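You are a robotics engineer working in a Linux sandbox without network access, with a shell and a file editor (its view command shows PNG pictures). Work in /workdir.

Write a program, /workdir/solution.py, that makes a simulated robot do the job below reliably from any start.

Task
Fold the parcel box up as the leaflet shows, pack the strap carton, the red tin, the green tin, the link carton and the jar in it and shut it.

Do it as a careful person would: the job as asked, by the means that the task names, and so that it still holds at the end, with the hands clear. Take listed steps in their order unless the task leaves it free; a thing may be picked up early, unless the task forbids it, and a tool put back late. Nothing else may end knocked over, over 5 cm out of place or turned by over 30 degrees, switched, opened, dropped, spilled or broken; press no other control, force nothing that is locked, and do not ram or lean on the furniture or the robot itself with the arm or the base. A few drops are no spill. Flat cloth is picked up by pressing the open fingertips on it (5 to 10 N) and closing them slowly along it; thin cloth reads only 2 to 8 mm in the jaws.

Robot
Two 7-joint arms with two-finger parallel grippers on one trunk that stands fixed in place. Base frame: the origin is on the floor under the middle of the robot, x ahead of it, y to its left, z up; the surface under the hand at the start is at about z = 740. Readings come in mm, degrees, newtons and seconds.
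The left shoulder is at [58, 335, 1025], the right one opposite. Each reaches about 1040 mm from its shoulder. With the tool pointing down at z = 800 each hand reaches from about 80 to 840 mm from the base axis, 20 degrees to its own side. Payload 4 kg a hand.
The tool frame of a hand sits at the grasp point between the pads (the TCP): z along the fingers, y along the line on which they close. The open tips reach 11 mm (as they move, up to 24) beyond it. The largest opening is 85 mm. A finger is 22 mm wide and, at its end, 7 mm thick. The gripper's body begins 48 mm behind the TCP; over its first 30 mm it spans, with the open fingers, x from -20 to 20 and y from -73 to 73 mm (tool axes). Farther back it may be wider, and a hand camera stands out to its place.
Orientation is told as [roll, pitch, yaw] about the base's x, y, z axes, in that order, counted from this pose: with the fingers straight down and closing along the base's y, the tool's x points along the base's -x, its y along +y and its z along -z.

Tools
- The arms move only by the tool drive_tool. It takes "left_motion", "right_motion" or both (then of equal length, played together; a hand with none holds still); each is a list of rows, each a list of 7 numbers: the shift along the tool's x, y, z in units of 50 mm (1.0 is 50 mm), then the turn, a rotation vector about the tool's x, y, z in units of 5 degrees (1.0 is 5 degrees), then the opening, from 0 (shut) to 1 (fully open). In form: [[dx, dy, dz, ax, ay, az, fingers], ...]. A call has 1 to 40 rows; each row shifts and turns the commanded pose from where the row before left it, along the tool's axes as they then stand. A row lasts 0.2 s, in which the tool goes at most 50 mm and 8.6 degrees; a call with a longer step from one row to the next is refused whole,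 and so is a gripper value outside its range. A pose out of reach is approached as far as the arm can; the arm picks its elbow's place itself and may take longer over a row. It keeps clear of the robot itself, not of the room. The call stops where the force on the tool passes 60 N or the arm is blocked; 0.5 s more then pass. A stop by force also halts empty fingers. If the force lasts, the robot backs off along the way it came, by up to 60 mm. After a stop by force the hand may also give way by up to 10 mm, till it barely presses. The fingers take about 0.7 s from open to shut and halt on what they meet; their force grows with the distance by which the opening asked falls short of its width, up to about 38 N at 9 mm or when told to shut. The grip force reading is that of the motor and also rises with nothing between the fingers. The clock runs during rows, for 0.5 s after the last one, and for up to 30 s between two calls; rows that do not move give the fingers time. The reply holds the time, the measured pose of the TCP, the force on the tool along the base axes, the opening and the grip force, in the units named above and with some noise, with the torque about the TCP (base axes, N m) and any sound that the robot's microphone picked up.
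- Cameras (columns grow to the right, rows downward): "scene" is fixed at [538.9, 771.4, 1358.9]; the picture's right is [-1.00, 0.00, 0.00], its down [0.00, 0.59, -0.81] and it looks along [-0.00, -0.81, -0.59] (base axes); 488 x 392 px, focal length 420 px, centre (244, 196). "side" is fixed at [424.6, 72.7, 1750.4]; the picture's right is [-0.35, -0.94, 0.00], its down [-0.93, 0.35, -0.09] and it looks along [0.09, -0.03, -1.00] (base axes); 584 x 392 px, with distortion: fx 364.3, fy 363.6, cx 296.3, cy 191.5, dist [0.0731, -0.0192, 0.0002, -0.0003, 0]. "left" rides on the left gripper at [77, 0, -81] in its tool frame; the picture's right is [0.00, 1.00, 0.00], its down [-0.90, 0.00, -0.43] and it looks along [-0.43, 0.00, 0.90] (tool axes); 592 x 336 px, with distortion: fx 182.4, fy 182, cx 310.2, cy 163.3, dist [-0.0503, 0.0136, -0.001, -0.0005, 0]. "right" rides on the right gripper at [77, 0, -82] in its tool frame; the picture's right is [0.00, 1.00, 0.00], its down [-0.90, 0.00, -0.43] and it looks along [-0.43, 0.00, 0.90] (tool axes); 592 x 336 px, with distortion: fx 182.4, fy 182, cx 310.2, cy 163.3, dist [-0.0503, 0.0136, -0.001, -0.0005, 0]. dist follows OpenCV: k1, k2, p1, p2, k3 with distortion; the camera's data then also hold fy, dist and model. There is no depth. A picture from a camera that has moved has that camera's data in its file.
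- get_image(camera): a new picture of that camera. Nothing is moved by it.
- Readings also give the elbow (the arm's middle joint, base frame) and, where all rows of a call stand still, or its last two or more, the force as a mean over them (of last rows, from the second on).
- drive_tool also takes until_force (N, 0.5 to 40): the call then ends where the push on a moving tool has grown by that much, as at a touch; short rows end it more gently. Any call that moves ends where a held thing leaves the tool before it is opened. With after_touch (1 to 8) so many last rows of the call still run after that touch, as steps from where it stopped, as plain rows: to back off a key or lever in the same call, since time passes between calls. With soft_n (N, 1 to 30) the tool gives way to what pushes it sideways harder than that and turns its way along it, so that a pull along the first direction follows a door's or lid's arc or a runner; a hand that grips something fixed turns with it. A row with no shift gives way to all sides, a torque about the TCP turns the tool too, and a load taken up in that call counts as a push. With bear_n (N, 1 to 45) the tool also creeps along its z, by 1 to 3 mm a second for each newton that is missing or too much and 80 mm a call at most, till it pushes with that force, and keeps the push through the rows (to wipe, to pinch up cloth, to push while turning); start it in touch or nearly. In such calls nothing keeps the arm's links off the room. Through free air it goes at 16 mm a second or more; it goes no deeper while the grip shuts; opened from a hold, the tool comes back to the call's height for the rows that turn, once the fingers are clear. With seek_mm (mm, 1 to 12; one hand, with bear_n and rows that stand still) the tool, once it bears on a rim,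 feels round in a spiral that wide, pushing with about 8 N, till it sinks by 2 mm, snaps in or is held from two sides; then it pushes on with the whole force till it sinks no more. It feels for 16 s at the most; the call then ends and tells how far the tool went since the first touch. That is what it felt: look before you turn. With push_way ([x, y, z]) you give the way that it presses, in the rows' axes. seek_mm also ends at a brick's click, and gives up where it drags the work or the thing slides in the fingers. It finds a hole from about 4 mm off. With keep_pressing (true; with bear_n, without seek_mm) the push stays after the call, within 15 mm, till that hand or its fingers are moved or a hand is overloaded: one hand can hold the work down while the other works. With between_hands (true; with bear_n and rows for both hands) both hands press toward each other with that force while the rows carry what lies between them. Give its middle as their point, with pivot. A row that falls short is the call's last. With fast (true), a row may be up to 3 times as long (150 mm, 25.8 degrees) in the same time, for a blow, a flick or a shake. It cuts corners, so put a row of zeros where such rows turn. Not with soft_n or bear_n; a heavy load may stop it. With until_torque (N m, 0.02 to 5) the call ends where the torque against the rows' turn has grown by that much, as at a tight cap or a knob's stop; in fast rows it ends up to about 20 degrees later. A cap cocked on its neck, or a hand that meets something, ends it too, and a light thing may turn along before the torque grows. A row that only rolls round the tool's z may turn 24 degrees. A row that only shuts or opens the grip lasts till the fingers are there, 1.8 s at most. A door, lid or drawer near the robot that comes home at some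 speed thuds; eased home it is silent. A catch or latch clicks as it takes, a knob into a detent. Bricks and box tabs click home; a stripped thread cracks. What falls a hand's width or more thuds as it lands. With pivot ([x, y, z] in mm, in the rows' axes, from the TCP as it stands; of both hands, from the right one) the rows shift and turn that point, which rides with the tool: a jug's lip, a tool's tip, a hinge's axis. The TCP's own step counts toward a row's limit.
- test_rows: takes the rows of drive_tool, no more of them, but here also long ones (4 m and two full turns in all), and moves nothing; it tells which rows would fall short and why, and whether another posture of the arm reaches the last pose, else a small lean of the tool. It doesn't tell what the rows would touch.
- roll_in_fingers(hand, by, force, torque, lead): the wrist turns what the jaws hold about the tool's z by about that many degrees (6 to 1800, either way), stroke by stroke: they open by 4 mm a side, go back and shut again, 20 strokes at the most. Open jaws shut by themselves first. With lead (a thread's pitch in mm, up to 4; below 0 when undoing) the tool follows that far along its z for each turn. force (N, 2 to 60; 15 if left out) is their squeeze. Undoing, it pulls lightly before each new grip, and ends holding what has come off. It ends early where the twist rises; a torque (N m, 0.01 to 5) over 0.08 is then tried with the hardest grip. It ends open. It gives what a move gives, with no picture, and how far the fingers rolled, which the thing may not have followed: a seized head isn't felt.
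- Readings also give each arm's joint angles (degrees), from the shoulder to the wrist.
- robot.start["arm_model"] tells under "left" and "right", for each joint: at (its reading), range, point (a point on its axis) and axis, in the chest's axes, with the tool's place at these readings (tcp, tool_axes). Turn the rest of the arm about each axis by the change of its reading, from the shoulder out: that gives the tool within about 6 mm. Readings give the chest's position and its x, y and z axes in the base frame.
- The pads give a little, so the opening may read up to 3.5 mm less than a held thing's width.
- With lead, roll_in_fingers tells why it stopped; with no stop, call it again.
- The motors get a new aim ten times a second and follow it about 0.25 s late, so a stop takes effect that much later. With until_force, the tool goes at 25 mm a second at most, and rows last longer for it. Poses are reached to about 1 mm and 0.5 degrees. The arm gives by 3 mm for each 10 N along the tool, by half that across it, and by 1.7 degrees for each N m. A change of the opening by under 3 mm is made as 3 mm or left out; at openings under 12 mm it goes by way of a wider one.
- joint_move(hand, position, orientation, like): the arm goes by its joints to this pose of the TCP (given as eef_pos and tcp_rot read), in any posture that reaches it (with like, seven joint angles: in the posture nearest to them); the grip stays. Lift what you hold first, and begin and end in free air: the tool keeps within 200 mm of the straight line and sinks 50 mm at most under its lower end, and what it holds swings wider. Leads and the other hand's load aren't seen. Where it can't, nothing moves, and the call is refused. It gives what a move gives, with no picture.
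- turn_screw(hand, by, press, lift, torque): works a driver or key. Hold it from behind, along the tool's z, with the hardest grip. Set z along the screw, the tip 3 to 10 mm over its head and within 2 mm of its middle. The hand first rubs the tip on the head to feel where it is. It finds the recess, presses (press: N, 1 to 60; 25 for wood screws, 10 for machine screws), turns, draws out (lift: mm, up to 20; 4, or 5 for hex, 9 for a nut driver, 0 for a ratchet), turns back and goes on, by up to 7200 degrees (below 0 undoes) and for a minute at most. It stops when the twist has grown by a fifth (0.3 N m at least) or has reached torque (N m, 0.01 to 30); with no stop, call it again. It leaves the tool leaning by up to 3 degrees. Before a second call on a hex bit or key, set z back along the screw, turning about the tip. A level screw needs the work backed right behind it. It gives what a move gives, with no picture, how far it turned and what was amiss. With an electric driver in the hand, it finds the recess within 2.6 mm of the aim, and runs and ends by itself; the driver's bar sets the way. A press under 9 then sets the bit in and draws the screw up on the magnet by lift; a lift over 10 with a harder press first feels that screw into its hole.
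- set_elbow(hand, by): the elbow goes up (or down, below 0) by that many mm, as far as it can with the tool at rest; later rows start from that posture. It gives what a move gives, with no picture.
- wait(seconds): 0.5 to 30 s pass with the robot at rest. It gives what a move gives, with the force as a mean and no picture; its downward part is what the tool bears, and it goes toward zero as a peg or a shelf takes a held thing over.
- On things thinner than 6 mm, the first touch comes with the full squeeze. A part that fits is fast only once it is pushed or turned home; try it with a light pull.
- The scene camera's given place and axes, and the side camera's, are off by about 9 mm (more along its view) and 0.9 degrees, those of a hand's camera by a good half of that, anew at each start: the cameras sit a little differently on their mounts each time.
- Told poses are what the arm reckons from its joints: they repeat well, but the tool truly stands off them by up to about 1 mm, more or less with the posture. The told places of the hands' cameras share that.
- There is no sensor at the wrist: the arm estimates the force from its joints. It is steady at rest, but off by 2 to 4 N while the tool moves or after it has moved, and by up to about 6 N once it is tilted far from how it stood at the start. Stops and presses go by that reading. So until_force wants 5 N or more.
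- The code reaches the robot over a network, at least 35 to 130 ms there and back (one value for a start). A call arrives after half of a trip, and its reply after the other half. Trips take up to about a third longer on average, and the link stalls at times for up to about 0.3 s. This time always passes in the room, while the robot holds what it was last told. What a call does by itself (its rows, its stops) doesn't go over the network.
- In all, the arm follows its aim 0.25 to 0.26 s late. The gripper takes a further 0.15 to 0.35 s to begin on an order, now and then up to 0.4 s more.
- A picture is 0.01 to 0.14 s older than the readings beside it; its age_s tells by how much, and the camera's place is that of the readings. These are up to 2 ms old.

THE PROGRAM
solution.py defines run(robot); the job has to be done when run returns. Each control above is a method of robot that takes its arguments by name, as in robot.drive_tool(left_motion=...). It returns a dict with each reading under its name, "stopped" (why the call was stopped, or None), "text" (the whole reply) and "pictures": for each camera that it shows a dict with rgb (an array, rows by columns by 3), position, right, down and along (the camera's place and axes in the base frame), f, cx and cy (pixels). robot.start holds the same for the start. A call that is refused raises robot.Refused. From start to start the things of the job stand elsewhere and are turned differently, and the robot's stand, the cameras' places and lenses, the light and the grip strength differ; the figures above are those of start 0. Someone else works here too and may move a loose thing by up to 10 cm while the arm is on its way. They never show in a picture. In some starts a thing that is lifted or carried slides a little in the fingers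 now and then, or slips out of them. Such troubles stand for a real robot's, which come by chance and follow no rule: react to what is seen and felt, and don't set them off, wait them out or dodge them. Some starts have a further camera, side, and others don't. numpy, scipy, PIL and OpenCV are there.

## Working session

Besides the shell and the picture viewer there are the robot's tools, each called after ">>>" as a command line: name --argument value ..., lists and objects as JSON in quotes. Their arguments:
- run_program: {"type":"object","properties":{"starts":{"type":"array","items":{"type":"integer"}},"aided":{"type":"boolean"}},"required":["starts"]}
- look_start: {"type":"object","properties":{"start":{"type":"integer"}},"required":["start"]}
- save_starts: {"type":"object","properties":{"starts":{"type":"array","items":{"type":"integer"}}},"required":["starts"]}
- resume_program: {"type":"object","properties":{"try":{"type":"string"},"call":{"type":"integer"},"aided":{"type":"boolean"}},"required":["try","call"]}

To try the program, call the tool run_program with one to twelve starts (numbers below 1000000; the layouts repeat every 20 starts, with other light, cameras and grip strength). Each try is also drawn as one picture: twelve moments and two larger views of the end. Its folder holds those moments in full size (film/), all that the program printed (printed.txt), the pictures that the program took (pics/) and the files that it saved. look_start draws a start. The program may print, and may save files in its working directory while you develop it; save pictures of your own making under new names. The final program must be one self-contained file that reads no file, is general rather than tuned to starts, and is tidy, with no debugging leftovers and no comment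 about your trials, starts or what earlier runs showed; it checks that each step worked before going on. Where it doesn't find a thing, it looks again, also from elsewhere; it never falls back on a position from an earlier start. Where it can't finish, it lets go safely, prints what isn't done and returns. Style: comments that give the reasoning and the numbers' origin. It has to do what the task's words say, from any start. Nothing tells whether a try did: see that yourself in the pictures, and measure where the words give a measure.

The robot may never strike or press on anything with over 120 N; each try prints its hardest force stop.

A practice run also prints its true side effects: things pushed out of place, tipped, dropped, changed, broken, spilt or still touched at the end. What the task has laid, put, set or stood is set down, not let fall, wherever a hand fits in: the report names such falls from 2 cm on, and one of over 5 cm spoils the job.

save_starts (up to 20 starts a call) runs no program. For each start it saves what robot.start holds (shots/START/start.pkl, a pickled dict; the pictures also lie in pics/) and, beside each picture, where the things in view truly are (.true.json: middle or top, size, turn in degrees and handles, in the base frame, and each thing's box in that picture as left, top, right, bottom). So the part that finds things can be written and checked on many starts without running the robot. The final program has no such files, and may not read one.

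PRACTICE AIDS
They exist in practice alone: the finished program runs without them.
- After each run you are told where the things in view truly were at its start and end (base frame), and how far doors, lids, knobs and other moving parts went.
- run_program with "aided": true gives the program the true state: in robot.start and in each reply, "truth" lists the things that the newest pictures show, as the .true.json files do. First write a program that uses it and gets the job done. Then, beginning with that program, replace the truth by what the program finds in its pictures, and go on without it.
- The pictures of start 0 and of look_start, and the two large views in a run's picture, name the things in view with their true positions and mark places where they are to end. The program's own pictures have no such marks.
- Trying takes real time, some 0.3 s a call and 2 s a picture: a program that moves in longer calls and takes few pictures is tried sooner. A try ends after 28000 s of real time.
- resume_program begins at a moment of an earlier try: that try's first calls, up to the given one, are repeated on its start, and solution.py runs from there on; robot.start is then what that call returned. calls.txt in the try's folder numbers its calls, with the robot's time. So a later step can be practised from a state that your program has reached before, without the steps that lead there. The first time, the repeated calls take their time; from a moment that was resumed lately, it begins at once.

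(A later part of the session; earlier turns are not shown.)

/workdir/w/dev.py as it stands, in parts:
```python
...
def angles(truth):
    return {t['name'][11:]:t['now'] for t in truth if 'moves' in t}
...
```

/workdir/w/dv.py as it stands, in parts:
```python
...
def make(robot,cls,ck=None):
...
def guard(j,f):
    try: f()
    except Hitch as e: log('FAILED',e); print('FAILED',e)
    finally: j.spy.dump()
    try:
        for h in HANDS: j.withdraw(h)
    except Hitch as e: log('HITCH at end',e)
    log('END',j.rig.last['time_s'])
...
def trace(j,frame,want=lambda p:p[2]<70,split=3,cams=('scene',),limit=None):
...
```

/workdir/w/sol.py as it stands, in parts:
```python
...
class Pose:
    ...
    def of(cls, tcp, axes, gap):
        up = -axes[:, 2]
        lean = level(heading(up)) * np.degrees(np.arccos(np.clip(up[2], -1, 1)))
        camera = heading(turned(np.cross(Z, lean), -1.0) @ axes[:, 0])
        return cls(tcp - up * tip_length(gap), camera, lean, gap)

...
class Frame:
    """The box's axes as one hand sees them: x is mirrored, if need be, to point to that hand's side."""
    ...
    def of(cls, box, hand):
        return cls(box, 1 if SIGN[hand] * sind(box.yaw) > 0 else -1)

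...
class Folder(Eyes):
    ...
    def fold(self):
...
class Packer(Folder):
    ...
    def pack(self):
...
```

```bash
cd /workdir/w && cat p/b_vision.py p/c_things.py; cat mk lq lg ed.py build.py; cat dv.py
```

```text
# ---------------------------------------------------------------------------------------------
# Pictures. Everything is compared on the table's plane: a picture is laid onto it, and a model
# is cast onto it from the camera's place like a shadow.
# ---------------------------------------------------------------------------------------------
class Grid:
    """A square of cells on the table; rows run along x and columns along y."""

    def __init__(self, centre, half, cell):
        self.cell, self.size = cell, int(2 * half / cell) + 1
        self.corner = np.array([centre[0] - half, centre[1] - half])
        self.z = centre[2]

    def points(self):
        steps = np.arange(self.size) * self.cell
        x, y = np.meshgrid(self.corner[0] + steps, self.corner[1] + steps, indexing="ij")
        return np.stack([x, y, np.full_like(x, self.z)], -1)

    def place(self, row, column):
        return np.array([*(self.corner + self.cell * np.array([row, column])), self.z])

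    def read(self, layer, points, outside=0.0):
        index = (np.asarray(points)[..., :2] - self.corner) / self.cell
        return map_coordinates(layer, np.moveaxis(index, -1, 0), order=1, cval=outside, output=float)

    def draw(self, shapes):
        """The union of the convex hulls of sets of points."""
        layer = np.zeros((self.size, self.size), np.uint8)
        for shape in shapes:
            corners = np.round((shape[:, 1::-1] - self.corner[::-1]) * 16 / self.cell).astype(np.int32)
            cv2.fillConvexPoly(layer, cv2.convexHull(corners), 1, shift=4)
        return layer


def cast(points, eye, z):
    """Where the rays from the eye through the points meet the plane at height z."""
    rays = points - eye
    return eye + rays * ((z - eye[2]) / np.minimum(rays[..., 2:], -1.0))


def peak(values, low, high):
    """The commonest value between two bounds."""
    counts, edges = np.histogram(values, np.arange(low, high, 0.02))
    return edges[np.argmax(np.convolve(counts, [1, 2, 3, 2, 1], "same"))] + 0.01


class View:
    """A picture and its camera. mount: how a hand's camera truly sits, as a shift and a turn."""

    def __init__(self, picture, table, mount=None, edge=None, gap=0.0):
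        self.told = np.array(picture["position"], float)
        self.told_axes = np.array([picture[k] for k in ("right", "down", "along")], float).T
        self.focal = np.array([picture["f"], picture.get("fy", picture["f"])], float)
        self.centre = np.array([picture["cx"], picture["cy"]], float)
        self.dist = np.array(picture.get("dist", np.zeros(5)), float)
        self.table, self.edge, self.mount = table, edge, np.zeros(6) if mount is None else mount
        # Colours as log ratios: a colour cast then only shifts them, and shade hardly does.
        red, green, blue = np.moveaxis(np.log(cv2.GaussianBlur(
            np.asarray(picture["rgb"], np.float32), (0, 0), 0.6) + 6), -1, 0)
        self.light = (red + green + blue) / 3
        warmth, tint = red - blue, green - (red + blue) / 2
        lit = self.light > np.log(45)
        # The table is the bluest large area, and the card is 0.6 to 1.1 warmer than that.
        bluest = np.percentile(warmth[lit], 2)
        cool = peak(warmth[lit], bluest - 0.05, bluest + 0.2)
        on_table = lit & (np.abs(warmth - cool) < 0.08)
        span = peak(warmth[lit] - cool, 0.52, 1.3) if np.mean(warmth[lit] > cool + 0.52) > 0.03 else 0.68
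        self.warmth = (warmth - cool) / span        # table 0, white and grey about 0.4, card 1
        self.tint = (tint - np.median(tint[on_table])) / span
        self.light -= np.median(self.light[on_table])
        if mount is not None:
            # Each finger, 114 mm from the lens, fills half a wedge at the bottom of a hand's picture.
            down, across = (np.indices(red.shape).T - self.centre[::-1]).T / self.focal[0]
            beyond = np.abs(across) - gap / 2 / 114
            self.warmth[(down > 0.1 + 0.6 * np.maximum(beyond - 0.1, 0)) & ((beyond > -0.04) | (down > 0.6))] = np.nan

    def camera(self, mount=None):
        mount = self.mount if mount is None else mount
        return self.told + self.told_axes @ mount[:3], self.told_axes @ turned(mount[3:], 1.0)

    @property
    def eye(self):
        return self.camera()[0]

    def pixels(self, points):
        eye, axes = self.camera()
        ray = (points - eye) @ axes
        x, y = np.moveaxis(ray[..., :2] / np.maximum(ray[..., 2:], 1e-3), -1, 0)
        k1, k2, p1, p2, k3 = self.dist
        r = np.minimum(x * x + y * y, 5.0)          # the lens formula holds only about the picture
        gain = 1 + r * (k1 + r * (k2 + r * k3))
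        bent = np.stack([x * gain + 2 * p1 * x * y + p2 * (r + 2 * x * x),
                         y * gain + p1 * (r + 2 * y * y) + 2 * p2 * x * y], -1)
        return np.clip(bent * self.focal + self.centre, -1e4, 1e4)

    def colours(self, points):
        """Warmth, tint and light at points of the room; NaN outside the picture."""
        uv = self.pixels(points).astype(np.float32)
        return [cv2.remap(layer.astype(np.float32), uv[..., 0], uv[..., 1], cv2.INTER_LINEAR,
                          borderValue=np.nan) for layer in (self.warmth, self.tint, self.light)]

    def kinds(self, points):
        """Two masks: where card shows, and where bare table does. Dark things are neither."""
        warmth, tint, light = self.colours(points)
        card = (warmth > 0.68) & (warmth < 2.1) & (np.abs(tint) < 0.3) & (light > -1.1)
        if self.edge is not None:                    # the floor has nearly the card's colour
            card &= points[..., 0] > self.edge(points[..., 1])
        bare = (warmth < 0.24) & (np.abs(tint) < 0.14) & (light > -0.8) & (light < 0.6)
        return card, bare

    def evidence(self, grid):
        card, bare = self.kinds(grid.points())
        return card.astype(np.float32) - bare

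    def shadow(self, solids, grid):
        eye = self.eye
        return grid.draw([cast(solid, eye, grid.z) for solid in solids])


def search(views, box, yaws, half):
    """The best place for the box's outline within a square, over a list of turns."""
    area, best = Grid(box.origin, half + 320, 4.0), (-np.inf, box)
    stamp = Grid(box.origin, 320, 4.0)
    seen = [view.evidence(area) for view in views]
    for turn in yaws:
        solids = box.but(turn=turn).solids()
        score = 0
        for view, evidence in zip(views, seen):
            inside = view.shadow(solids, stamp)
            # Card inside the outline counts, and so does bare table in a band around it.
            band = cv2.dilate(inside, np.ones((9, 9), np.uint8))
            score = score + cv2.matchTemplate(evidence, 2.0 * inside.astype(np.float32) - band, cv2.TM_CCORR)
        cell = np.unravel_index(np.argmax(score), score.shape)
        if score[cell] > best[0]:
            best = (score[cell], box.but(shift=np.array(cell) * 4.0 - half, turn=turn))
    return best[1]


def scan(views, box, name, angles):
    """The box with that angle of one crease which explains the pictures best.

    Where they tell nothing, the angle that was expected wins: each degree off it costs half a cell.
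    """
    grid = Grid(box.world((0, 55, 0)), 330, 1.5)
    seen = [view.evidence(grid) for view in views]
    tries = [box.but({name: float(a)}) for a in angles]
    scores = [sum((evidence * view.shadow(solids, grid)).sum() for view, evidence in zip(views, seen))
              for solids in (option.solids() for option in tries)]
    return tries[int(np.argmax(scores - 0.5 * np.abs(angles - box.angles.get(name, 0))))]


def edge_matches(view, box):
    """Pairs the box's outline with the card's edge in a picture.

    Gives the panels and flat places of the outline's points, the outward normals, the rays (in
    the camera's axes) on which the edge was seen, the size of a pixel there, and how many points
    had a clear view but no edge.
    """
    eye, axes = view.camera()
    grid = Grid(box.world((0, 55, 0)), 400, 1.0)
    inside = view.shadow(box.solids(), grid)
    low, high = (cast(box.carry(RIM_PANEL, RIM_PLACE + Z * z), eye, grid.z) for z in (0, CARD))
    along = cast(box.carry(RIM_PANEL, RIM_PLACE + RIM_ALONG), eye, grid.z) - low
    normal = np.cross(along, Z) / np.maximum(np.linalg.norm(along, axis=1, keepdims=True), 1e-6)
    normal *= np.where(grid.read(inside, low + 5 * normal) > grid.read(inside, low - 5 * normal), -1, 1)[:, None]
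    upper = np.sum((high - low) * normal, 1) > 0
    point = np.where(upper[:, None], high, low)
    keep = np.linalg.norm(along, axis=1) > 0.5
    for offset, wanted in ((-8, 1), (-3, 1), (2, 0), (5, 0), (9, 0)):
        keep &= np.abs(grid.read(inside, point + offset * normal) - wanted) < 0.3
    pixel = 1 / np.maximum(np.linalg.norm(view.pixels(point + normal) - view.pixels(point), axis=1), 1e-3)
    index = np.flatnonzero(keep & (pixel < 4))
    if not len(index):
        return None
    offsets = np.linspace(-10, 10, 41)
    across = point[index, None] + offsets[:, None] * normal[index, None]
    card, bare = view.kinds(across)
    warmth = np.nan_to_num(view.colours(across)[0])
    clear = (card | bare).sum(1) > 41 - 8 * pixel[index] - 3
    found = clear & card[:, :4].all(1) & bare[:, -4:].all(1)
    missed = int(np.sum(clear & ((card.sum(1) > 32) | (bare.sum(1) > 32)) & ~found))
    step = np.clip(np.argmax(warmth < 0.5, 1), 1, None)
    before, after = (warmth[np.arange(len(index)), k] for k in (step - 1, step))
    offset = offsets[step - 1] + 0.5 * (before - 0.5) / np.maximum(before - after, 1e-6)
    index, offset = index[found], offset[found]
    rays = (point[index] + offset[:, None] * normal[index] - eye) @ axes
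    flat = RIM_PLACE[index] + Z * CARD * upper[index, None]
    return RIM_PANEL[index], flat, normal[index], rays, pixel[index], missed


def fit(views, box, slack=(), calibrate=False):
    """Fits the box's outline to the card's edges. Gives the box and the share of edge that agrees.

    slack names the creases that may move, each with how far (a standard deviation). With
    calibrate the views' mounts are fitted too, in place.
    """
    slack = dict(slack)
    mounts = list({id(view.mount): view.mount for view in views}.values()) if calibrate else []
    # The mounts are told to about 5 mm and 0.5 degrees.
    spread = np.array([30, 30, 10, *slack.values(), *[5, 5, 5, 0.5, 0.5, 0.5] * len(mounts)], float)
    guess = np.concatenate([np.zeros(3 + len(slack)), *mounts])

    def unpack(v):
        angles = {name: box.angles.get(name, 0) + d for name, d in zip(slack, v[3:])}
        return box.but(angles, v[:2], v[2]), dict(zip(map(id, mounts), v[3 + len(slack):].reshape(-1, 6)))

    def errors(v, pairs):
        model, sits = unpack(v)
        parts = []
        for view, (panel, flat, normal, rays, pixel, _) in pairs:
            eye, axes = view.camera(sits.get(id(view.mount)))
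            gap = cast(eye + rays @ axes.T, eye, view.table) - cast(model.carry(panel, flat), eye, view.table)
            parts.append(np.sum(gap * normal, 1) / pixel)
        return np.concatenate(parts)

    for width in (3.0, 1.5, 0.8, 0.6):              # pixels; errors beyond it count less and less
        pairs = [(view, match) for view in views if (match := edge_matches(view, unpack(guess)[0]))]
        if sum(len(match[0]) for _, match in pairs) < 30:
            return box, 0.0
        for _ in range(2):
            error = errors(guess, pairs)
            slope = np.stack([(errors(guess + 0.01 * d, pairs) - error) / 0.01 for d in np.eye(len(guess))], 1)
            weighted = slope.T / (1 + (error / width) ** 2)
            guess = guess - np.linalg.solve(weighted @ slope + np.diag(spread ** -2), weighted @ error + guess / spread ** 2)
        for mount in mounts:
            mount[:] = unpack(guess)[1][id(mount)]
    error = errors(guess, pairs)
    return unpack(guess)[0], np.sum(np.abs(error) < 1.5) / (len(error) + sum(match[5] for _, match in pairs))


# ---------------------------------------------------------------------------------------------
# The things to pack.
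# ---------------------------------------------------------------------------------------------
BITE = 14.0                              # the fingertips go this far down from a thing's top


class Thing:
    """A thing that stands on the table: a block, or a can if it is as long as wide.

    zones paint its top, from the rim inward: between which distances from the outline it has
    which warmth, tint and light. place is where it goes in the box, and turn its long side's heading.
    """

    def __init__(self, name, size, zones, place, turn):
        self.name, self.zones, self.place, self.turn = name, zones, place, turn
        self.length, self.width, self.height = size
        self.round = self.length == self.width

    def inset(self, points, yaw):
        """How far points, counted from its middle, lie inside its outline."""
        x, y, _ = np.abs(np.moveaxis(points @ turned(Z, yaw), -1, 0))
        return self.width / 2 - np.hypot(x, y) if self.round else np.minimum(self.length / 2 - x, self.width / 2 - y)

    def solid(self, foot, yaw):
        outline = ([level(a) / 2 for a in range(0, 360, 10)] if self.round else
                   [(x, y, 0) for x in (-0.5, 0.5) for y in (-0.5, 0.5)])
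        outline = foot + (np.array(outline) * [self.length, self.width, 0]) @ turned(Z, yaw).T
        return np.concatenate([outline, outline + Z * self.height])

    def grip(self, foot, camera, pitch, margin):
        """The fingers around it, with a margin to each side, pitched about the line on which they close."""
        return Pose(foot + Z * (self.height - BITE), camera, pitch * level(camera), self.width + 2 * margin)

    def spot(self, view, centre, half, alone=True):
        """The likeliest place for it in a square around a foot point: (misfit, foot, yaw).

        A misfit under 1 is a match. If it stands alone, bare table must show around it.
        """
        grid, stamp = Grid(centre + Z * self.height, half + 70, 2.0), Grid((0, 0, 0), 70, 2.0).points()
        points = grid.points()
        colours = np.nan_to_num(np.stack(view.colours(points), -1), nan=-9)
        # Strong colours vary more with blur, and light with the hand's shadow and with glare.
        errors = [np.minimum(np.sum(((colours - (warmth, tint, light)) / (
            0.14 + 0.35 * abs(warmth), 0.1 + 0.5 * abs(tint), 1.3)) ** 2, -1), 3).astype(np.float32)
            for _, _, (warmth, tint, light) in self.zones]
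        bare = view.kinds(points)[1].astype(np.float32)
        # Nearly level rays show walls, not tops.
        slant = np.linalg.norm((points - view.eye)[..., :2], axis=-1) / (view.eye[2] - grid.z)
        best = (np.inf, centre, 0.0)
        for yaw in [0] if self.round else range(0, 180, 6):
            inset = self.inset(stamp, yaw)
            rim, middle, around = (zone / zone.sum() for low, high, *_ in (*self.zones, (-14, -5))
                                   for zone in [((inset >= low) & (inset <= high)).astype(np.float32)])
            contrast = cv2.filter2D(colours[..., 2], -1, middle - rim) - self.zones[1][2][2] + self.zones[0][2][2]
            misfit = (0.5 * cv2.filter2D(errors[0], -1, rim) + 0.5 * cv2.filter2D(errors[1], -1, middle)
                      + 2 * contrast ** 2 + alone * 2 * (1 - cv2.filter2D(bare, -1, around)) ** 2
                      + np.maximum(slant - 0.8, 0) ** 2)[35:-35, 35:-35]
            row, column = np.unravel_index(np.argmin(misfit), misfit.shape)
            if misfit[row, column] < best[0]:
                best = (float(misfit[row, column]), grid.place(row + 35, column + 35) - Z * self.height, float(yaw))
        return best

    def measure(self, view, foot, yaw):
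        """Its foot point and yaw more exactly, by its whole outline in the colour of its rim."""
        rim = np.array(self.zones[0][2][:2]) * 0.8
        for reach, turns in ((12, np.arange(-20, 21, 4)), (3, np.arange(-4, 4.1, 0.5))):
            area, stamp = Grid(foot, 80 + reach, 0.5), Grid(foot, 80, 0.5)
            share = np.stack(view.colours(area.points())[:2], -1) @ rim / (rim @ rim)
            evidence = np.nan_to_num(np.clip(2 * share - 1, -1, 1)).astype(np.float32)
            turns = [0] if self.round else turns
            scores = []
            for turn in turns:
                inside = view.shadow([self.solid(foot, yaw + turn)], stamp)
                scores.append(cv2.matchTemplate(evidence, inside.astype(np.float32), cv2.TM_CCORR))
            # Blur makes the peak flat, so its middle is taken.
            scores = np.array(scores)
            weight = np.maximum(scores - scores.max() + 60, 0)
            turn, row, column = np.indices(scores.shape).reshape(3, -1) @ weight.ravel() / weight.sum()
            foot = foot + np.array([0.5 * row - reach, 0.5 * column - reach, 0])
            yaw += np.interp(turn, range(len(turns)), turns)
        return foot, yaw


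# Sizes and colours are measured in close pictures. The places leave 5 mm beside each thing for
# opening the fingers, which are 14 mm thick, and keep clear of where the wings and the flap go in.
THINGS = (
    Thing("strap carton", (100, 28, 19), [(1, 8, (0.44, 0.0, -0.65)), (11, 14, (0.76, 0.07, -0.25))], (-40, -23), 0),
    Thing("red tin", (51, 51, 24), [(1, 4, (1.7, -0.62, -0.8)), (14, 26, (0.46, 0.03, 0.3))], (-50, 25), 90),
    Thing("green tin", (51, 51, 24), [(1, 4, (-0.17, 0.66, -0.5)), (13, 26, (0.32, -0.02, -0.3))], (50, 25), 90),
    Thing("link carton", (42, 28, 19), [(1, 4, (1.65, 0.44, 0.05)), (5, 14, (1.9, 0.52, 0.0))], (52, -26), 90),
    Thing("jar", (33, 33, 28), [(0, 3, (0.3, 0.01, 0.15)), (5, 17, (0.18, 0.04, -0.3))], (0, 33), 0),
)
#!/bin/bash
# mk [run ckN [extra python line]] : writes the dev stub
ck=None; pre="j.survey(),"
if [ -n "$1" ]; then ck="'$(ls -d /workdir/runs/$1*)/ck$2.pkl'"; pre=""; grep "^STEP $2 " $(ls -d /workdir/runs/$1*)/log.txt; fi
python3 /workdir/w/build.py
cat > /workdir/solution.py <<F
import sys; sys.path.insert(0,'/workdir/w')
from dv import *
import dv
def run(robot):
    j=make(robot,Packer,$ck)
    $3
    guard(j,lambda:(${pre}j.fold(),j.pack()))
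F
#!/bin/bash
# short logs of run N: only trouble, with the step it belongs to
for d in $(ls -d /workdir/runs/$1*); do echo "== $d"; python3 - $d <<'F'
import sys,re
step=None;last=''
for l in open(sys.argv[1]+'/log.txt').read().split('\n'):
    if l.startswith('STEP'): step=l; continue
    if 'held thing left the tool' in l and step and 'packing' not in step: continue
    if 'hardest press' in l and 'leant' not in l and 'stopped' not in l: continue
    if 'changed by as much as was asked' in l or 'heard: click' in l: continue
    bad=any(k in l for k in('HITCH','RETRY','FAILED','TXT','END'))
    m=re.search(r'share ([\d.]+) box .* err \[\s*(\S+)\s+(\S+)\s*\] (\S+)',l)
    if m and 'packing' not in (step or '') and (float(m[1])<0.85 or max(abs(float(m[2])),abs(float(m[3])))>3 or abs(float(m[4]))>1.5): bad=True
    m=re.search(r'inbox \S+ (\w+) off \[\s*(\S+)\s+(\S+)\s*\]',l)
    if m and (m[1]!='True' or max(abs(float(m[2])),abs(float(m[3])))>4): bad=True
    if bad:
        if step: print(step); step=None
        if 'END' in l or 'RETRY' in l: print(last[:150])
        print(re.sub(r'File "/workdir/w/sol.py", ','',l)[:260]); last=''
    elif l.strip(): last=l
F
done
#!/bin/bash
# last n logs
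for d in $(ls -d /workdir/runs/* | tail -${1:-1}); do echo "== $d"; grep -v "held thing left the tool\|changed by as much as was asked" $d/log.txt; done
def sub(f,a,b,n=None):
    s=open('/workdir/w/p/'+f).read(); assert a in s,(f,a); open('/workdir/w/p/'+f,'w').write(s.replace(a,b))
def block(f,a,z,new):
    s=open('/workdir/w/p/'+f).read(); i=s.index(a); j=s.index(z,i+1) if z else len(s); open('/workdir/w/p/'+f,'w').write(s[:i]+new+s[j:])
import glob,sys
src=''.join(open(f).read() for f in sorted(glob.glob('/workdir/w/p/*.py')))
open('/workdir/w/sol.py','w').write(src)
if len(sys.argv)>1: open('/workdir/solution.py','w').write(src)
"dev wrapper: records pictures and truth, checkpoints, logs"
import sys,pickle,os,traceback,numpy as np
sys.path.insert(0,'/workdir/w')
import sol, dev
from sol import *
np.set_printoptions(precision=1,suppress=True,linewidth=200)
class Spy:
    def __init__(s,robot): s.r=robot; s.start=robot.start; s.Refused=robot.Refused; s.n=0; s.pics=[]; s.J=[]; s.T={}; s.note(robot.start); s.job=None
    def note(s,r):
        s.fresh={t['name']:t for t in r.get('truth',[])}; s.T.update(s.fresh)
    def __getattr__(s,k):
        f=getattr(s.r,k)
        def g(**kw):
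            s.n+=1; r=f(**kw)
            if k=='get_image':
                s.note(r); j=s.job
                s.pics.append(dict(r['pictures'][kw['camera']],cam=kw['camera'],truth=r.get('truth'),n=s.n,mount=j and j.mounts.get(kw['camera'],np.zeros(6)).copy(),box=j and j.box and j.box.but(),aim=j and dict(j.rig.aim)))
            else:
                s.J.append((s.n,k,{h:(r[h+'_joint angles'],r[h+'_elbow'],r[h+'_eef_pos'],r[h+'_tcp_rot']) for h in HANDS}))
                x=[l for l in r['text'].split('\n') if not l.startswith(('time_s','left_','right_','chest','left joints','right joints','stops so far','hardest press'))]
                if x: log('   TXT',s.n,' / '.join(x)[:230])
            return r
        return g
    def dump(s): pickle.dump(s.pics,open('pics.pkl','wb')); pickle.dump(s.J,open('J.pkl','wb'))
LOG=[]; HIDE=['back ear']
def log(*a): LOG.append(' '.join(str(x) for x in a)); open('log.txt','w').write('\n'.join(LOG)+'\n')
def short(n): return (n if isinstance(n,str) else ''.join(w[0] for w in n[0].split()).upper()+'-+'[n[1]>0])
def tname(n):
    if isinstance(n,str): return 'parcel box '+{'front':'front wall','top':'wall top','inner':'inner wall','back':'back wall','lid':'lid','flap':'lid flap'}[n]
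    return 'parcel box '+('right ' if n[1]>0 else 'left ')+{'wing':'lid wing'}.get(n[0],n[0])
def state(j,spy,only=None):
    b=j.box; t=spy.fresh.get('parcel box'); s=f'box {b.origin[:2]} {b.yaw:.1f}'
    if t: s+=f" err {b.local(t['centre'])[:2]} {wrap(t['yaw']-b.yaw):.1f}"
    for n,a in b.angles.items():
        tr=spy.fresh.get(tname(n))
        if (only and n in only) or (tr and abs(tr['now']-a)>4): s+=f" {short(n)}={a:.0f}({tr['now']:.0f})" if tr else f" {short(n)}={a:.0f}"
    return s
def make(robot,cls,ck=None):
    spy=Spy(robot); j=cls(Rig(spy)); spy.job=j; j.spy=spy; j.skip=0
    if ck:
        d=pickle.load(open(ck,'rb')); j.__dict__.update(d['job']); j.rig.aim=d['aim']; spy.n=d['n']; j.skip=d['k']
    j.k=0
    read,attempt=j.read,j.attempt
    def read2(views,*a,**k):
        doubts=j.doubts; b,s=read(views,*a,**k); old=j.box; j.box=b; log(f'  pic{len(spy.pics)-1} n{spy.n} share {s:.2f}',state(j,spy,doubts)); j.box=old; return b,s
    def attempt2(what,step,*a):
        j.k+=1
        if j.k<=j.skip: return
        pickle.dump(dict(job={k:v for k,v in j.__dict__.items() if k not in('rig','spy','skip','k') and not callable(v) and k!='views'},aim=j.rig.aim,n=spy.n,k=j.k-1),open(f'ck{j.k}.pkl','wb'))
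        log(f'STEP {j.k} call {spy.n} t={j.rig.last["time_s"]:.0f}',what,[x for x in a if isinstance(x,int)])
        def step2(*b):
            if b[-1]: log(' RETRY',b[-1])
            try: return step(*b)
            except Hitch as e: log(' HITCH',e,[l.strip() for l in traceback.format_exc().split('\n') if 'sol.py' in l][-4:-1]); raise
        return attempt(what,step2,*a)
    j.read,j.attempt=read2,attempt2
    if hasattr(j,'packed'): j.packed={[t for t in THINGS if t.name==k.name][0]:v for k,v in j.packed.items()}
    def tr(th,foot,yaw):
        t=spy.T.get(th.name); return f"{foot[:2]} {yaw:.0f}"+(f" err {(foot-t['centre'])[:2]} {0 if th.round else wrap(2*(yaw-t['yaw']))/2:.0f} tilt {t['tilt']} z {t['foot_top_z'][0]-740:.0f}" if t else '')
    if hasattr(j,'find'):
        find,plan,inb=j.find,j.plan,j.in_box
        def find2(th,n): r=find(th,n); log('  find',tr(th,*r)); return r
        def plan2(th,f,y): r=plan(th,f,y); log('  plan',f[:2],r); return r
        def inb2(th,v):
            r=inb(th,v); t=spy.fresh.get(th.name); log(f'  inbox pic{len(spy.pics)-1}',bool(r),t and f"off {j.box.local(t['centre'])[:2]-th.place} {round(wrap(2*(t['yaw']-j.box.yaw-th.turn))/2)*(not th.round)} tilt {t['tilt']}"); return r
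        j.find,j.plan,j.in_box=find2,plan2,inb2
        me=Thing.measure
        def me2(th,v,f,y): r=me(th,v,f,y); log(f'  measure pic{len(spy.pics)-1}',tr(th,*r)); return r
        if not hasattr(Thing,'spied'): Thing.measure=me2; Thing.spied=1
    return j
def guard(j,f):
    try: f()
    except Hitch as e: log('FAILED',e); print('FAILED',e)
    finally: j.spy.dump()
    try:
        for h in HANDS: j.withdraw(h)
    except Hitch as e: log('HITCH at end',e)
    log('END',j.rig.last['time_s'])
def peek(j,tag,frame=None,cams=('scene',),hands=HANDS):
    "true angles, box place and forces now"
    T={}
    for c in cams:
        r=j.spy.get_image(camera=c); T.update({t['name']:t for t in r.get('truth',[])})
    b=frame.box if frame else j.box; t=T.get('parcel box'); s=f'  {tag} n{j.spy.n}'
    for h in hands:
        p=j.rig.pose(h).tip; F=j.rig.force(h)@turned(Z,b.yaw); L=b.local(p)
        if frame: L=L*[frame.side,1,1]; F=F*[frame.side,1,1]
        if L[2]<140: s+=f' {h[0]}{L} F{F}'+(f' g{j.rig.gap(h):.1f}' if j.rig.gap(h)>2 else '')
    if t: s+=f" | {b.local(t['centre'])} {wrap(t['yaw']-b.yaw):.1f} t{t['tilt']}"
    for n in PATTERN:
        if n!='base' and n[0]!='tab':
            tr=T.get(tname(n))
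            if tr and abs(tr['now'])>1 and n[0] not in HIDE: s+=f" {short(n)}={tr['now']:.0f}"
    log(s)
def trace(j,frame,want=lambda p:p[2]<70,split=3,cams=('scene',),limit=None):
    mv=j.rig.move; n0=j.spy.n
    def move(h,*w,**k):
        if not want(frame.local(w[-1].tip)): return mv(h,*w,**k)
        parts=[[p] for p in w] if len(w)<=split else [w]
        for p in parts:
            mv(h,*p,**k); peek(j,frame.local(p[-1].tip),frame,cams)
        if limit and j.spy.n>n0+limit: raise SystemExit
    j.rig.move=move
def upto(j,f):
    def stop(*a): raise SystemExit
    j.locate=stop
    try: f()
    except SystemExit: pass
    except Hitch as e: log('HITCH',e)
```

```bash
cd /workdir/w && ./lg 1; cat /workdir/solution.py; ls /workdir/runs | tail -20
```

```text
== /workdir/runs/077_start25
STEP 17 call 488 t=1132 shutting the lid []
  pic1 n504 share 0.97 box [422.8  -0.8] 270.3 err [1.2 0.2] -0.3 back=55 lid=29(35)
  [-441.   -40.8  220. ] n508 | [1.2 0.2 1. ] -0.3 t0 back=50 lid=35 W-=102 W+=94
  [-330.7  -47.6  218.3] n511 | [1.2 0.2 1. ] -0.3 t0 back=50 lid=35 W-=102 W+=94
  [-220.3  -54.3  216.7] n514 | [1.2 0.2 1. ] -0.3 t0 back=50 lid=35 W-=102 W+=94
  [-110.  -61.  215.] n517 | [1.2 0.2 1. ] -0.3 t0 back=50 lid=35 W-=102 W+=94
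  [-110.   -61.    51.3] n520 l[-111.1  -61.    50.4] F[ 0.6 -0.1  0.7] | [1.2 0.2 1. ] -0.3 t0 lid=35 W-=102
  [-110.   -61.    51.3] n523 l[-109.3  -61.2   51.8] F[-0.4 -0.6  1.1] | [1.2 0.2 1. ] -0.3 t0 lid=35 W-=102
  [-110.   -61.    38.9] n526 l[-108.6  -61.3   43.2] F[-1.8 -1.9 10.1] | [1.2 0.2 1. ] -0.3 t0 lid=35 W-=102
  [-110.   -61.    31.6] n529 l[-108.4  -61.1   42.9] F[-4.3 -4.5 28.1] | [1.2 0.2 1. ] -0.3 t0 lid=35 W-=102
  [ -0.  109.5 147. ] n532 l[-108.3  -61.    42.9] F[-4.  -4.3 28.1] | [1.2 0.2 2. ] -0.3 t0 lid=35 W-=102 W+=94
  [  0.   20.6 152.9] n535 l[-108.2  -60.8   42.9] F[-3.7 -3.9 27.9] | [2.2 0.2 1. ] -0.3 t0 lid=40 W-=102 W+=94
  [  0.  -16.5 144.7] n538 l[-108.1  -60.7   42.9] F[-3.3 -3.5 27.3] | [2.2 0.2 2. ] -0.3 t0 lid=45 W-=102 W+=94
  [ -0.  -36.8 125.1] n541 l[-108.6  -60.4   43. ] F[-3.4 -3.7 27.9] r[  0.4 -37.  125.9] F[-0.2  0.1  1.7] g85.1 | [2.2 0.2 2. ] -0.3 t0 lid=52 W-=102 W+=94
  [ -0.  -40.1 105.2] n544 l[-108.5  -60.4   43. ] F[-3.3 -3.7 27.6] r[  0.5 -40.5 106.1] F[-1.6  0.5  0.5] g85.1 | [2.2 0.2 1. ] -0.3 t0 lid=56 W-=102 W+=94
  [  0.  -38.7  86.8] n547 l[-108.5  -60.3   43. ] F[-3.3 -3.4 27.6] r[  1.  -39.2  87.9] F[-1.6 -0.1  1.6] g85.1 | [2.2 0.2 1. ] -0.3 t0 lid=60 W-=102
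  [  0.  -34.3  73.6] n550 l[-108.5  -60.2   43. ] F[-3.2 -3.3 27.5] r[  0.4 -34.7  75.1] F[-1.7 -0.8  2.4] g85.1 | [2.2 0.2 1. ] -0.3 t0 lid=64 W-=102
  [  0.  -31.5  72. ] n553 l[-108.4  -60.2   43. ] F[-3.2 -3.2 27.4] r[  0.8 -31.4  73.4] F[-1.2 -1.5  1.1] g75.6 | [2.2 0.2 1. ] -0.3 t0 lid=66 W-=102
  [ -0.  -26.5  72. ] n556 l[-108.4  -60.1   43. ] F[-3.1 -3.1 27.4] r[  0.7 -26.   73.8] F[-0.9 -0.6  0.8] g64.4 | [2.2 0.2 1. ] -0.3 t0 lid=66 W-=102 W+=94
  [  0. -23.  72.] n559 l[-108.4  -60.    43. ] F[-3.1 -3.1 27.4] r[  0.6 -22.7  74. ] F[-0.2  0.1  0.3] g55.6 | [2.2 0.2 1. ] -0.3 t0 lid=66 W-=102 W+=94
  [  0. -23.  66.] n562 l[-108.3  -60.    43. ] F[-3.  -2.9 27.2] r[  0.4 -23.4  69.2] F[ 1.2 -1.7  5.7] g56.0 | [2.2 0.2 1. ] -0.3 t0 lid=72 W-=102
  [  0.  -23.5  60. ] n565 l[-108.3  -59.9   43. ] F[-2.9 -2.7 27.1] r[  0.8 -24.7  61.5] F[-0.1 -2.8  3.5] g59.9 | [2.2 1.2 1. ] -0.3 t0 lid=82 W-=102
  [ -0.  -25.5  55. ] n568 l[-107.8  -59.8   42.9] F[-2.8 -2.7 27.2] r[  0.7 -25.1  57.2] F[-0.1  0.4  3.5] g63.2 | [2.2 1.2 1. ] -0.3 t0 lid=83 W-=102
  [  0.  -31.5  53. ] n571 l[-107.7  -59.8   42.9] F[-2.7 -2.6 27.1] r[  0.9 -31.9  55.2] F[0.1 1.5 3.7] g76.0 | [2.2 1.2 1. ] -0.3 t0 lid=84 W-=102
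  [ -0.  -34.5  53. ] n574 l[-107.7  -59.7   42.9] F[-2.7 -2.6 27. ] r[  1.  -35.   54.3] F[-0.3 -0.5  2.3] g80.8 | [3.2 1.2 1. ] -0.3 t0 lid=86 W-=102
  [ -0.  -34.5 110. ] n577 l[-107.7  -59.6   42.9] F[-2.5 -2.5 27. ] r[  0.6 -34.6 110.8] F[-0.7 -0.3 -2.4] g80.8 | [3.2 1.2 2. ] -1.3 t0 lid=86 W-=102
  [-113.1  -59.6   56.9] n580 l[-111.9  -59.9   57.4] F[ 0.7 -0.9 -0.7] r[  0.6 -34.6 110.8] F[-0.5 -0.2 -2.2] g80.8 | [3.2 1.2 1. ] -1.3 t0 lid=86 W-=102
  [-117.3  -60.    71.4] n583 l[-116.4  -60.    71.7] F[-0.6 -0.7 -0.8] r[  0.6 -34.6 110.7] F[-0.5 -0.2 -2.2] g80.8 | [3.2 1.2 1. ] -1.3 t0 lid=86 W-=102
import sys; sys.path.insert(0,'/workdir/w')
from dv import *
import dv
def run(robot):
    j=make(robot,Packer,'/workdir/runs/075_start25/ck17.pkl')
    j.outlooks=across(20); tf=j.tuck_flap
    def tf2(fr): trace(j,fr,split=9,want=lambda p:p[2]<160,cams=('scene','side')); tf(fr); raise SystemExit
    j.tuck_flap=tf2; dv.HIDE[:]=['back ear','front ear','side','f','t','i']
    guard(j,lambda:(j.fold(),j.pack()))
069_start5
070_start5
071_start5
072_start5
073_start102
073_start204
073_start308
073_start409
073_start510
073_start613
074_start14
075_start20
075_start21
075_start22
075_start23
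075_start24
075_start25
075_start26
076_start21
077_start25
```

```bash
cd /workdir/w && sed -n '/STEP 16/,$p' ../runs/075_start25/log.txt | grep -v "hardest press" | cut -c1-220 | head -50; grep -h -A6 "STEP 17" ../runs/075_start2[26]/log.txt | cut -c1-200; ls ../runs/075_start25; sed -n '400,440p' ../runs/075_start25/calls.txt | cut -c1-150
```

```text
STEP 16 call 472 t=1102 packing the jar []
  find [ 436.9 -393.7] 0 err [ 1.9 -0.7] 0 tilt 0 z 0
  plan [ 436.9 -393.7] ('right', 345, 180.0, 0)
  measure pic76 [ 434.  -393.4] 0 err [-1.  -0.4] 0 tilt 0 z 0
  pic77 n482 share 1.00 box [425.   -1.4] 270.9 err [-0.5 -2. ] 0.1
  pic78 n488 share 0.99 box [423.1  -0.7] 270.9 err [ 0.3 -0.1] 0.1 FE+=95(90)
  inbox pic78 True off [-1.2  0.9] 0 tilt 0
STEP 17 call 488 t=1132 shutting the lid []
  pic80 n503 share 1.00 box [424.4  -2.8] 270.3 err [-0.8 -1.4] -0.3 back=49 lid=37(35)
  pic82 n530 share 0.97 box [421.   -3.8] 270.4 err [-0.8  4. ] -0.4 flap=90(21) back=45 lid=60(54)
 RETRY 1
  pic84 n558 share 0.96 box [414.4  -6.5] 271.3 err [-0.5  1.6] -0.3 BE+=84(88) flap=89(-31) back=48 lid=58(55)
 RETRY 2
 HITCH stopped in row 26 (right hand): the force on the tool passed its limit at 72 N (the readings are from after the stop); the commanded pose is now the measured one ['File "/workdir/w/sol.py", line 1427, in shut', 'F
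  pic86 n572 share 0.96 box [399.7 -13.5] 264.1 err [-0.8  2.2] -0.1 W+=92(84) flap=89(-29) back=49 lid=59(56)
 RETRY 3
 HITCH stopped in row 26 (right hand): the force on the tool passed its limit at 73 N (the readings are from after the stop); the commanded pose is now the measured one ['File "/workdir/w/sol.py", line 1427, in shut', 'F
  pic88 n587 share 0.96 box [385.  -17.9] 257.3 err [-0.4  1.9] -0.3 W+=92(85) flap=89(-28) back=49 lid=59(56)
 RETRY 4
 HITCH stopped in row 22 (right hand): the force on the tool passed its limit at 61 N (the readings are from after the stop); the commanded pose is now the measured one ['File "/workdir/w/sol.py", line 1427, in shut', 'F
FAILED shutting the lid did not work
END 1402.5
STEP 17 call 398 t=962 shutting the lid []
  pic60 n415 share 1.00 box [423.6  13. ] 272.0 err [-0.  -0.6] 0.0 back=48(50) lid=38(35)
  pic62 n443 share 1.00 box [423.9  14.1] 272.3 err [0.1 0.1] -0.3 back=89(87) lid=93(94)
END 1081.8
--
STEP 17 call 410 t=992 packing the jar []
  find [ 546.3 -227.1] 0 err [-0.7  0.9] 0 tilt 0 z 0
  plan [ 546.3 -227.1] ('right', 15, 0.0, 0)
  measure pic62 [ 546.3 -229.1] 0 err [-0.7 -1.1] 0 tilt 0 z 0
  pic63 n420 share 0.98 box [537.9  -3.2] 89.0 err [ 0.3 -1.1] 0.0
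   TXT 422 stopped in row 13 (right hand): the force on the tool changed by as much as was asked; the commanded pose now lies on the row's line, as far along as the tool got
  pic64 n426 share 0.99 box [538.7  -3.5] 89.0 err [ 0.5 -0.3] -0.0 FE-=84(90)
calls.txt
ck1.pkl
ck10.pkl
ck11.pkl
ck12.pkl
ck13.pkl
ck14.pkl
ck15.pkl
ck16.pkl
ck17.pkl
ck2.pkl
ck3.pkl
ck4.pkl
ck5.pkl
ck6.pkl
ck7.pkl
ck8.pkl
ck9.pkl
film
film.png
log.txt
pics
pics.pkl
printed.txt
solution.py
400 960.2 s drive_tool
401 964.2 s drive_tool
402 964.2 s get_image
403 968.2 s drive_tool
404 968.2 s get_image
405 970.8 s drive_tool
406 970.9 s get_image
407 980.3 s drive_tool
408 984.2 s drive_tool
409 985.2 s wait
410 985.3 s get_image
411 986.4 s drive_tool
412 988.7 s drive_tool
413 990.6 s drive_tool
414 992.1 s drive_tool
415 997.6 s drive_tool
416 997.7 s get_image
417 998.5 s drive_tool
418 1001.8 s drive_tool
419 1003.9 s drive_tool
420 1005.5 s drive_tool
421 1010.0 s drive_tool
422 1010.0 s get_image
423 1014.7 s drive_tool
424 1015.4 s drive_tool
425 1016.5 s wait
426 1016.5 s get_image
427 1017.3 s drive_tool
428 1019.6 s drive_tool
429 1021.5 s drive_tool
430 1022.9 s drive_tool
431 1025.2 s drive_tool
432 1028.4 s drive_tool
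433 1028.4 s get_image
434 1029.2 s drive_tool
435 1032.5 s drive_tool
436 1034.6 s drive_tool
437 1036.0 s drive_tool
438 1038.5 s drive_tool
439 1038.6 s get_image
440 1042.8 s drive_tool
```

```bash
cd /workdir/w && cat > /workdir/solution.py <<'F'
import sys; sys.path.insert(0,'/workdir/w')
from dv import *
import dv
def run(robot):
    j=make(robot,Packer,'/workdir/runs/075_start25/ck17.pkl')
    tf=j.tuck_flap
    def tf2(fr):
        j.box.origin[:2]=[424.4,-2.8]; j.box.yaw=270.3; j.box.angles.update(back=49,lid=37); fr=Frame.of(j.box,fr.hand)
        trace(j,fr,split=9,want=lambda p:p[2]<108 and abs(p[0])<20,cams=('left','right','side')); tf(fr); raise SystemExit
    j.tuck_flap=tf2; dv.HIDE[:]=['back ear','front ear','side','t','i']
    guard(j,lambda:(j.fold(),j.pack()))
F
python3 build.py; grep -n "n\[0\] not in HIDE" dv.py
```

```text
93:            if tr and abs(tr['now'])>1 and n[0] not in HIDE: s+=f" {short(n)}={tr['now']:.0f}"
```

>>> resume_program --try "075_start25" --call 488 --aided true

```text
start 25: the program ran to its end; ended at 1230 s after 80 calls; force stops 0; side effects: post lid is still touched; picture: runs/078_start25/film.png
truly, at the start (base frame, mm): parcel box middle [444.0, -42.0, 741.0], turned -102.0 degrees; strap carton middle [380.0, 196.0, 749.0], turned -115.0 degrees; parcel box inside top [446.0, -42.0, 743.0], turned -102.0 degrees; red tin middle [611.0, 256.0, 752.0], turned -151.0 degrees; green tin middle [448.0, -223.0, 752.0], turned 117.0 degrees; link carton middle [684.0, -258.0, 749.0], turned -71.0 degrees; jar middle [435.0, -393.0, 754.0], turned 143.0 degrees; parcel box left side middle [471.0, 83.0, 741.0], turned to 0.0 degrees (shut 90.0, open 0.0); parcel box left front ear middle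 [380.0, 102.0, 741.0], turned to -0.0 degrees (shut 90.0, open 0.0); parcel box left back ear middle [559.0, 64.0, 741.0], turned to 0.0 degrees (shut 90.0, open 0.0); parcel box front wall middle [356.0, -23.0, 741.0], turned to -0.0 degrees (shut 90.0, open 0.0); parcel box right back ear middle [506.0, -186.0, 741.0], turned to 0.0 degrees (shut 90.0, open 0.0); parcel box right side middle [417.0, -167.0, 741.0], turned to 0.0 degrees (shut 90.0, open 0.0); parcel box wall top middle [331.0, -18.0, 741.0], turned to -0.0 degrees (shut 90.0, open 0.0); parcel box back wall middle [533.0, -61.0, 741.0], turned to -0.0 degrees (shut 90.0, open 0.0); parcel box inner wall middle [307.0, -13.0, 741.0], turned to -0.0 degrees (shut 90.0, open 0.0)
truly, at the end (base frame, mm): parcel box middle [424.0, -4.0, 741.0], turned -91.0 degrees; strap carton middle [400.0, 35.0, 752.0], turned 90.0 degrees; red tin middle [451.0, 47.0, 755.0], turned -136.0 degrees; link carton middle [400.0, -55.0, 752.0], turned -1.0 degrees; parcel box lid flap middle [393.0, -3.0, 860.0], turned to 73.0 degrees (shut 90.0, open 0.0); parcel box lid middle [456.0, -4.0, 826.0], turned to 61.4 degrees (shut 90.0, open 0.0); parcel box wall top middle [358.0, -3.0, 785.0], turned to 89.6 degrees (shut 90.0, open 0.0); parcel box inner wall middle [362.0, -3.0, 764.0], turned to 89.5 degrees (shut 90.0, open 0.0); parcel box front wall middle [355.0, -3.0, 763.0], turned to 89.3 degrees (shut 90.0, open 0.0); parcel box left lid wing middle [444.0, 95.0, 816.0], turned to 101.4 degrees (shut 90.0, open 0.0); parcel box right lid wing middle [442.0, -105.0, 816.0], turned to 93.4 degrees (shut 90.0, open 0.0); parcel box back wall middle [498.0, -4.0, 763.0], turned to 76.4 degrees (shut 90.0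, open 0.0); parcel box right side middle [423.0, -110.0, 763.0], turned to 89.4 degrees (shut 90.0, open 0.0); parcel box left side middle [425.0, 103.0, 763.0], turned to 89.3 degrees (shut 90.0, open 0.0); tail strap middle [427.0, 461.0, 759.0], turned -90.0 degrees; strap rest middle [405.0, 460.0, 748.0], turned -90.0 degrees
truly, parts that move: parcel box left side turns from 90 (shut) to 0 (open) degrees: 0 at the start, 0 to 89.3 on the way, 89.3 at the end; parcel box left front ear turns from 90 (shut) to 0 (open) degrees: -0 at the start, -0 to -0 on the way, -0 at the end; parcel box left back ear turns from 90 (shut) to 0 (open) degrees: 0 at the start, 0 to 90.1 on the way, 88.5 at the end; parcel box front wall turns from 90 (shut) to 0 (open) degrees: -0 at the start, -0 to 89.3 on the way, 89.3 at the end; parcel box right back ear turns from 90 (shut) to 0 (open) degrees: 0 at the start, 0 to 86.3 on the way, 86.3 at the end; parcel box right side turns from 90 (shut) to 0 (open) degrees: 0 at the start, 0 to 89.5 on the way, 89.4 at the end; parcel box wall top turns from 90 (shut) to 0 (open) degrees: -0 at the start, -0 to 89.6 on the way, 89.6 at the end; parcel box back wall turns from 90 (shut) to 0 (open) degrees: -0 at the start, -0 to 90.6 on the way, 76.4 at the end
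```

```bash
cd /workdir/w && ./lg 1 | cut -c1-230
```

```text
== /workdir/runs/078_start25
STEP 17 call 488 t=1132 shutting the lid []
  pic1 n506 share 0.98 box [423.7  -1. ] 270.2 err [ 1.  -0.7] -0.2 back=56 lid=28(35)
  [ -0.   32.5 152.2] n516 l[-108.9  -60.4   43.4] F[-3.8 -3.6 27.4] | [ 0.2 -0.4  2. ] -0.3 t0 front=89 lid=37 flap=73 W-=102 W+=94
  [ -0.  -19.9 142.9] n520 l[-108.9  -60.2   43.4] F[-3.5 -3.2 26.9] | [ 0.2 -0.4  2. ] -0.3 t0 front=89 lid=44 flap=73 W-=102 W+=94
  [  0.  -36.8 125.1] n524 l[-109.1  -60.1   43.3] F[-3.6 -3.3 27.6] r[  0.8 -37.1 125.2] F[-1.  -0.4  2.1] g85.1 | [ 0.2 -0.4  2. ] -0.3 t0 front=89 lid=51 flap=73 W-=102 W+=94
  [ -0.  -40.1 105.2] n528 l[-109.1  -60.1   43.3] F[-3.2 -2.9 27.1] r[  1.  -40.5 106. ] F[-0.9 -0.6  1.8] g85.1 | [ 0.2 -0.4  1. ] -0.3 t0 front=89 lid=56 flap=73 W-=102 W+=94
  [  0.  -38.7  86.8] n532 l[-109.1  -60.    43.3] F[-3.3 -2.8 27.2] r[  0.8 -38.7  87.7] F[-1.5 -0.4  1.8] g85.1 | [ 0.2 -0.4  1. ] -0.3 t0 front=89 back=88 lid=59 flap=73 W-=102 W+=94
  [ -0.  -34.3  73.6] n536 l[-109.1  -59.9   43.2] F[-3.3 -2.6 26.8] r[  0.6 -34.3  74.9] F[-0.4 -0.8  2.6] g85.1 | [ 0.2 -0.4  1. ] -0.3 t0 front=89 back=90 lid=63 flap=73 W-=102 W+=94
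  [  0.  -31.5  72. ] n540 l[-109.   -59.8   43.2] F[-3.3 -2.6 27. ] r[  0.8 -31.4  73.1] F[-1.6 -0.   1. ] g75.6 | [ 0.2 -0.4  1. ] -1.3 t0 front=89 back=91 lid=65 flap=75 W-=102 W+=94
  [  0.  -26.5  72. ] n544 l[-109.   -59.7   43.2] F[-3.2 -2.5 26.9] r[  0.9 -26.1  73.5] F[ 0.4 -1.3  2.3] g64.4 | [ 0.2 -0.4  1. ] -1.3 t0 front=89 back=91 lid=66 flap=95 W-=102 W+=94
  [  0. -23.  72.] n548 l[-109.   -59.7   43.2] F[-3.2 -2.3 26.8] r[  0.9 -21.8  73.9] F[ 0.5 -1.8  2.9] g56.3 | [ 0.2 -0.4  1. ] -1.3 t0 front=89 back=91 lid=66 flap=115 W-=102 W+=94
  [  0. -23.  66.] n552 l[-109.   -59.6   43.2] F[-3.2 -2.2 26.7] r[  0.9 -21.6  70.5] F[ 0.9 -1.5  7.7] g56.3 | [ 0.2 -0.4  1. ] -1.3 t0 front=89 back=88 lid=71 flap=114 W-=102 W+=94
  [  0.  -23.5  60. ] n556 l[-108.7  -59.3   43.2] F[-3.1 -2.  26.6] r[  0.7 -23.6  62.8] F[-0.7 -3.8  6. ] g59.9 | [ 0.2 -0.4  1. ] -0.3 t0 front=89 back=86 lid=80 flap=92 W-=102 W+=94
  [ -0.  -25.5  55. ] n560 l[-108.7  -59.3   43.2] F[-3.1 -1.9 26.6] r[  0.9 -23.9  58.7] F[-0.8 -1.7  5.5] g64.1 | [ 0.2 -0.4  1. ] -0.3 t0 front=89 back=87 lid=81 flap=100 W-=102 W+=93
  [  0.  -31.5  53. ] n564 l[-108.7  -59.2   43.2] F[-3.1 -2.  26.7] r[  1.1 -31.1  54.3] F[0.6 0.3 2.4] g75.6 | [ 0.2 -0.4  1. ] -1.3 t0 front=89 back=89 lid=83 flap=94 W-=101 W+=93
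```

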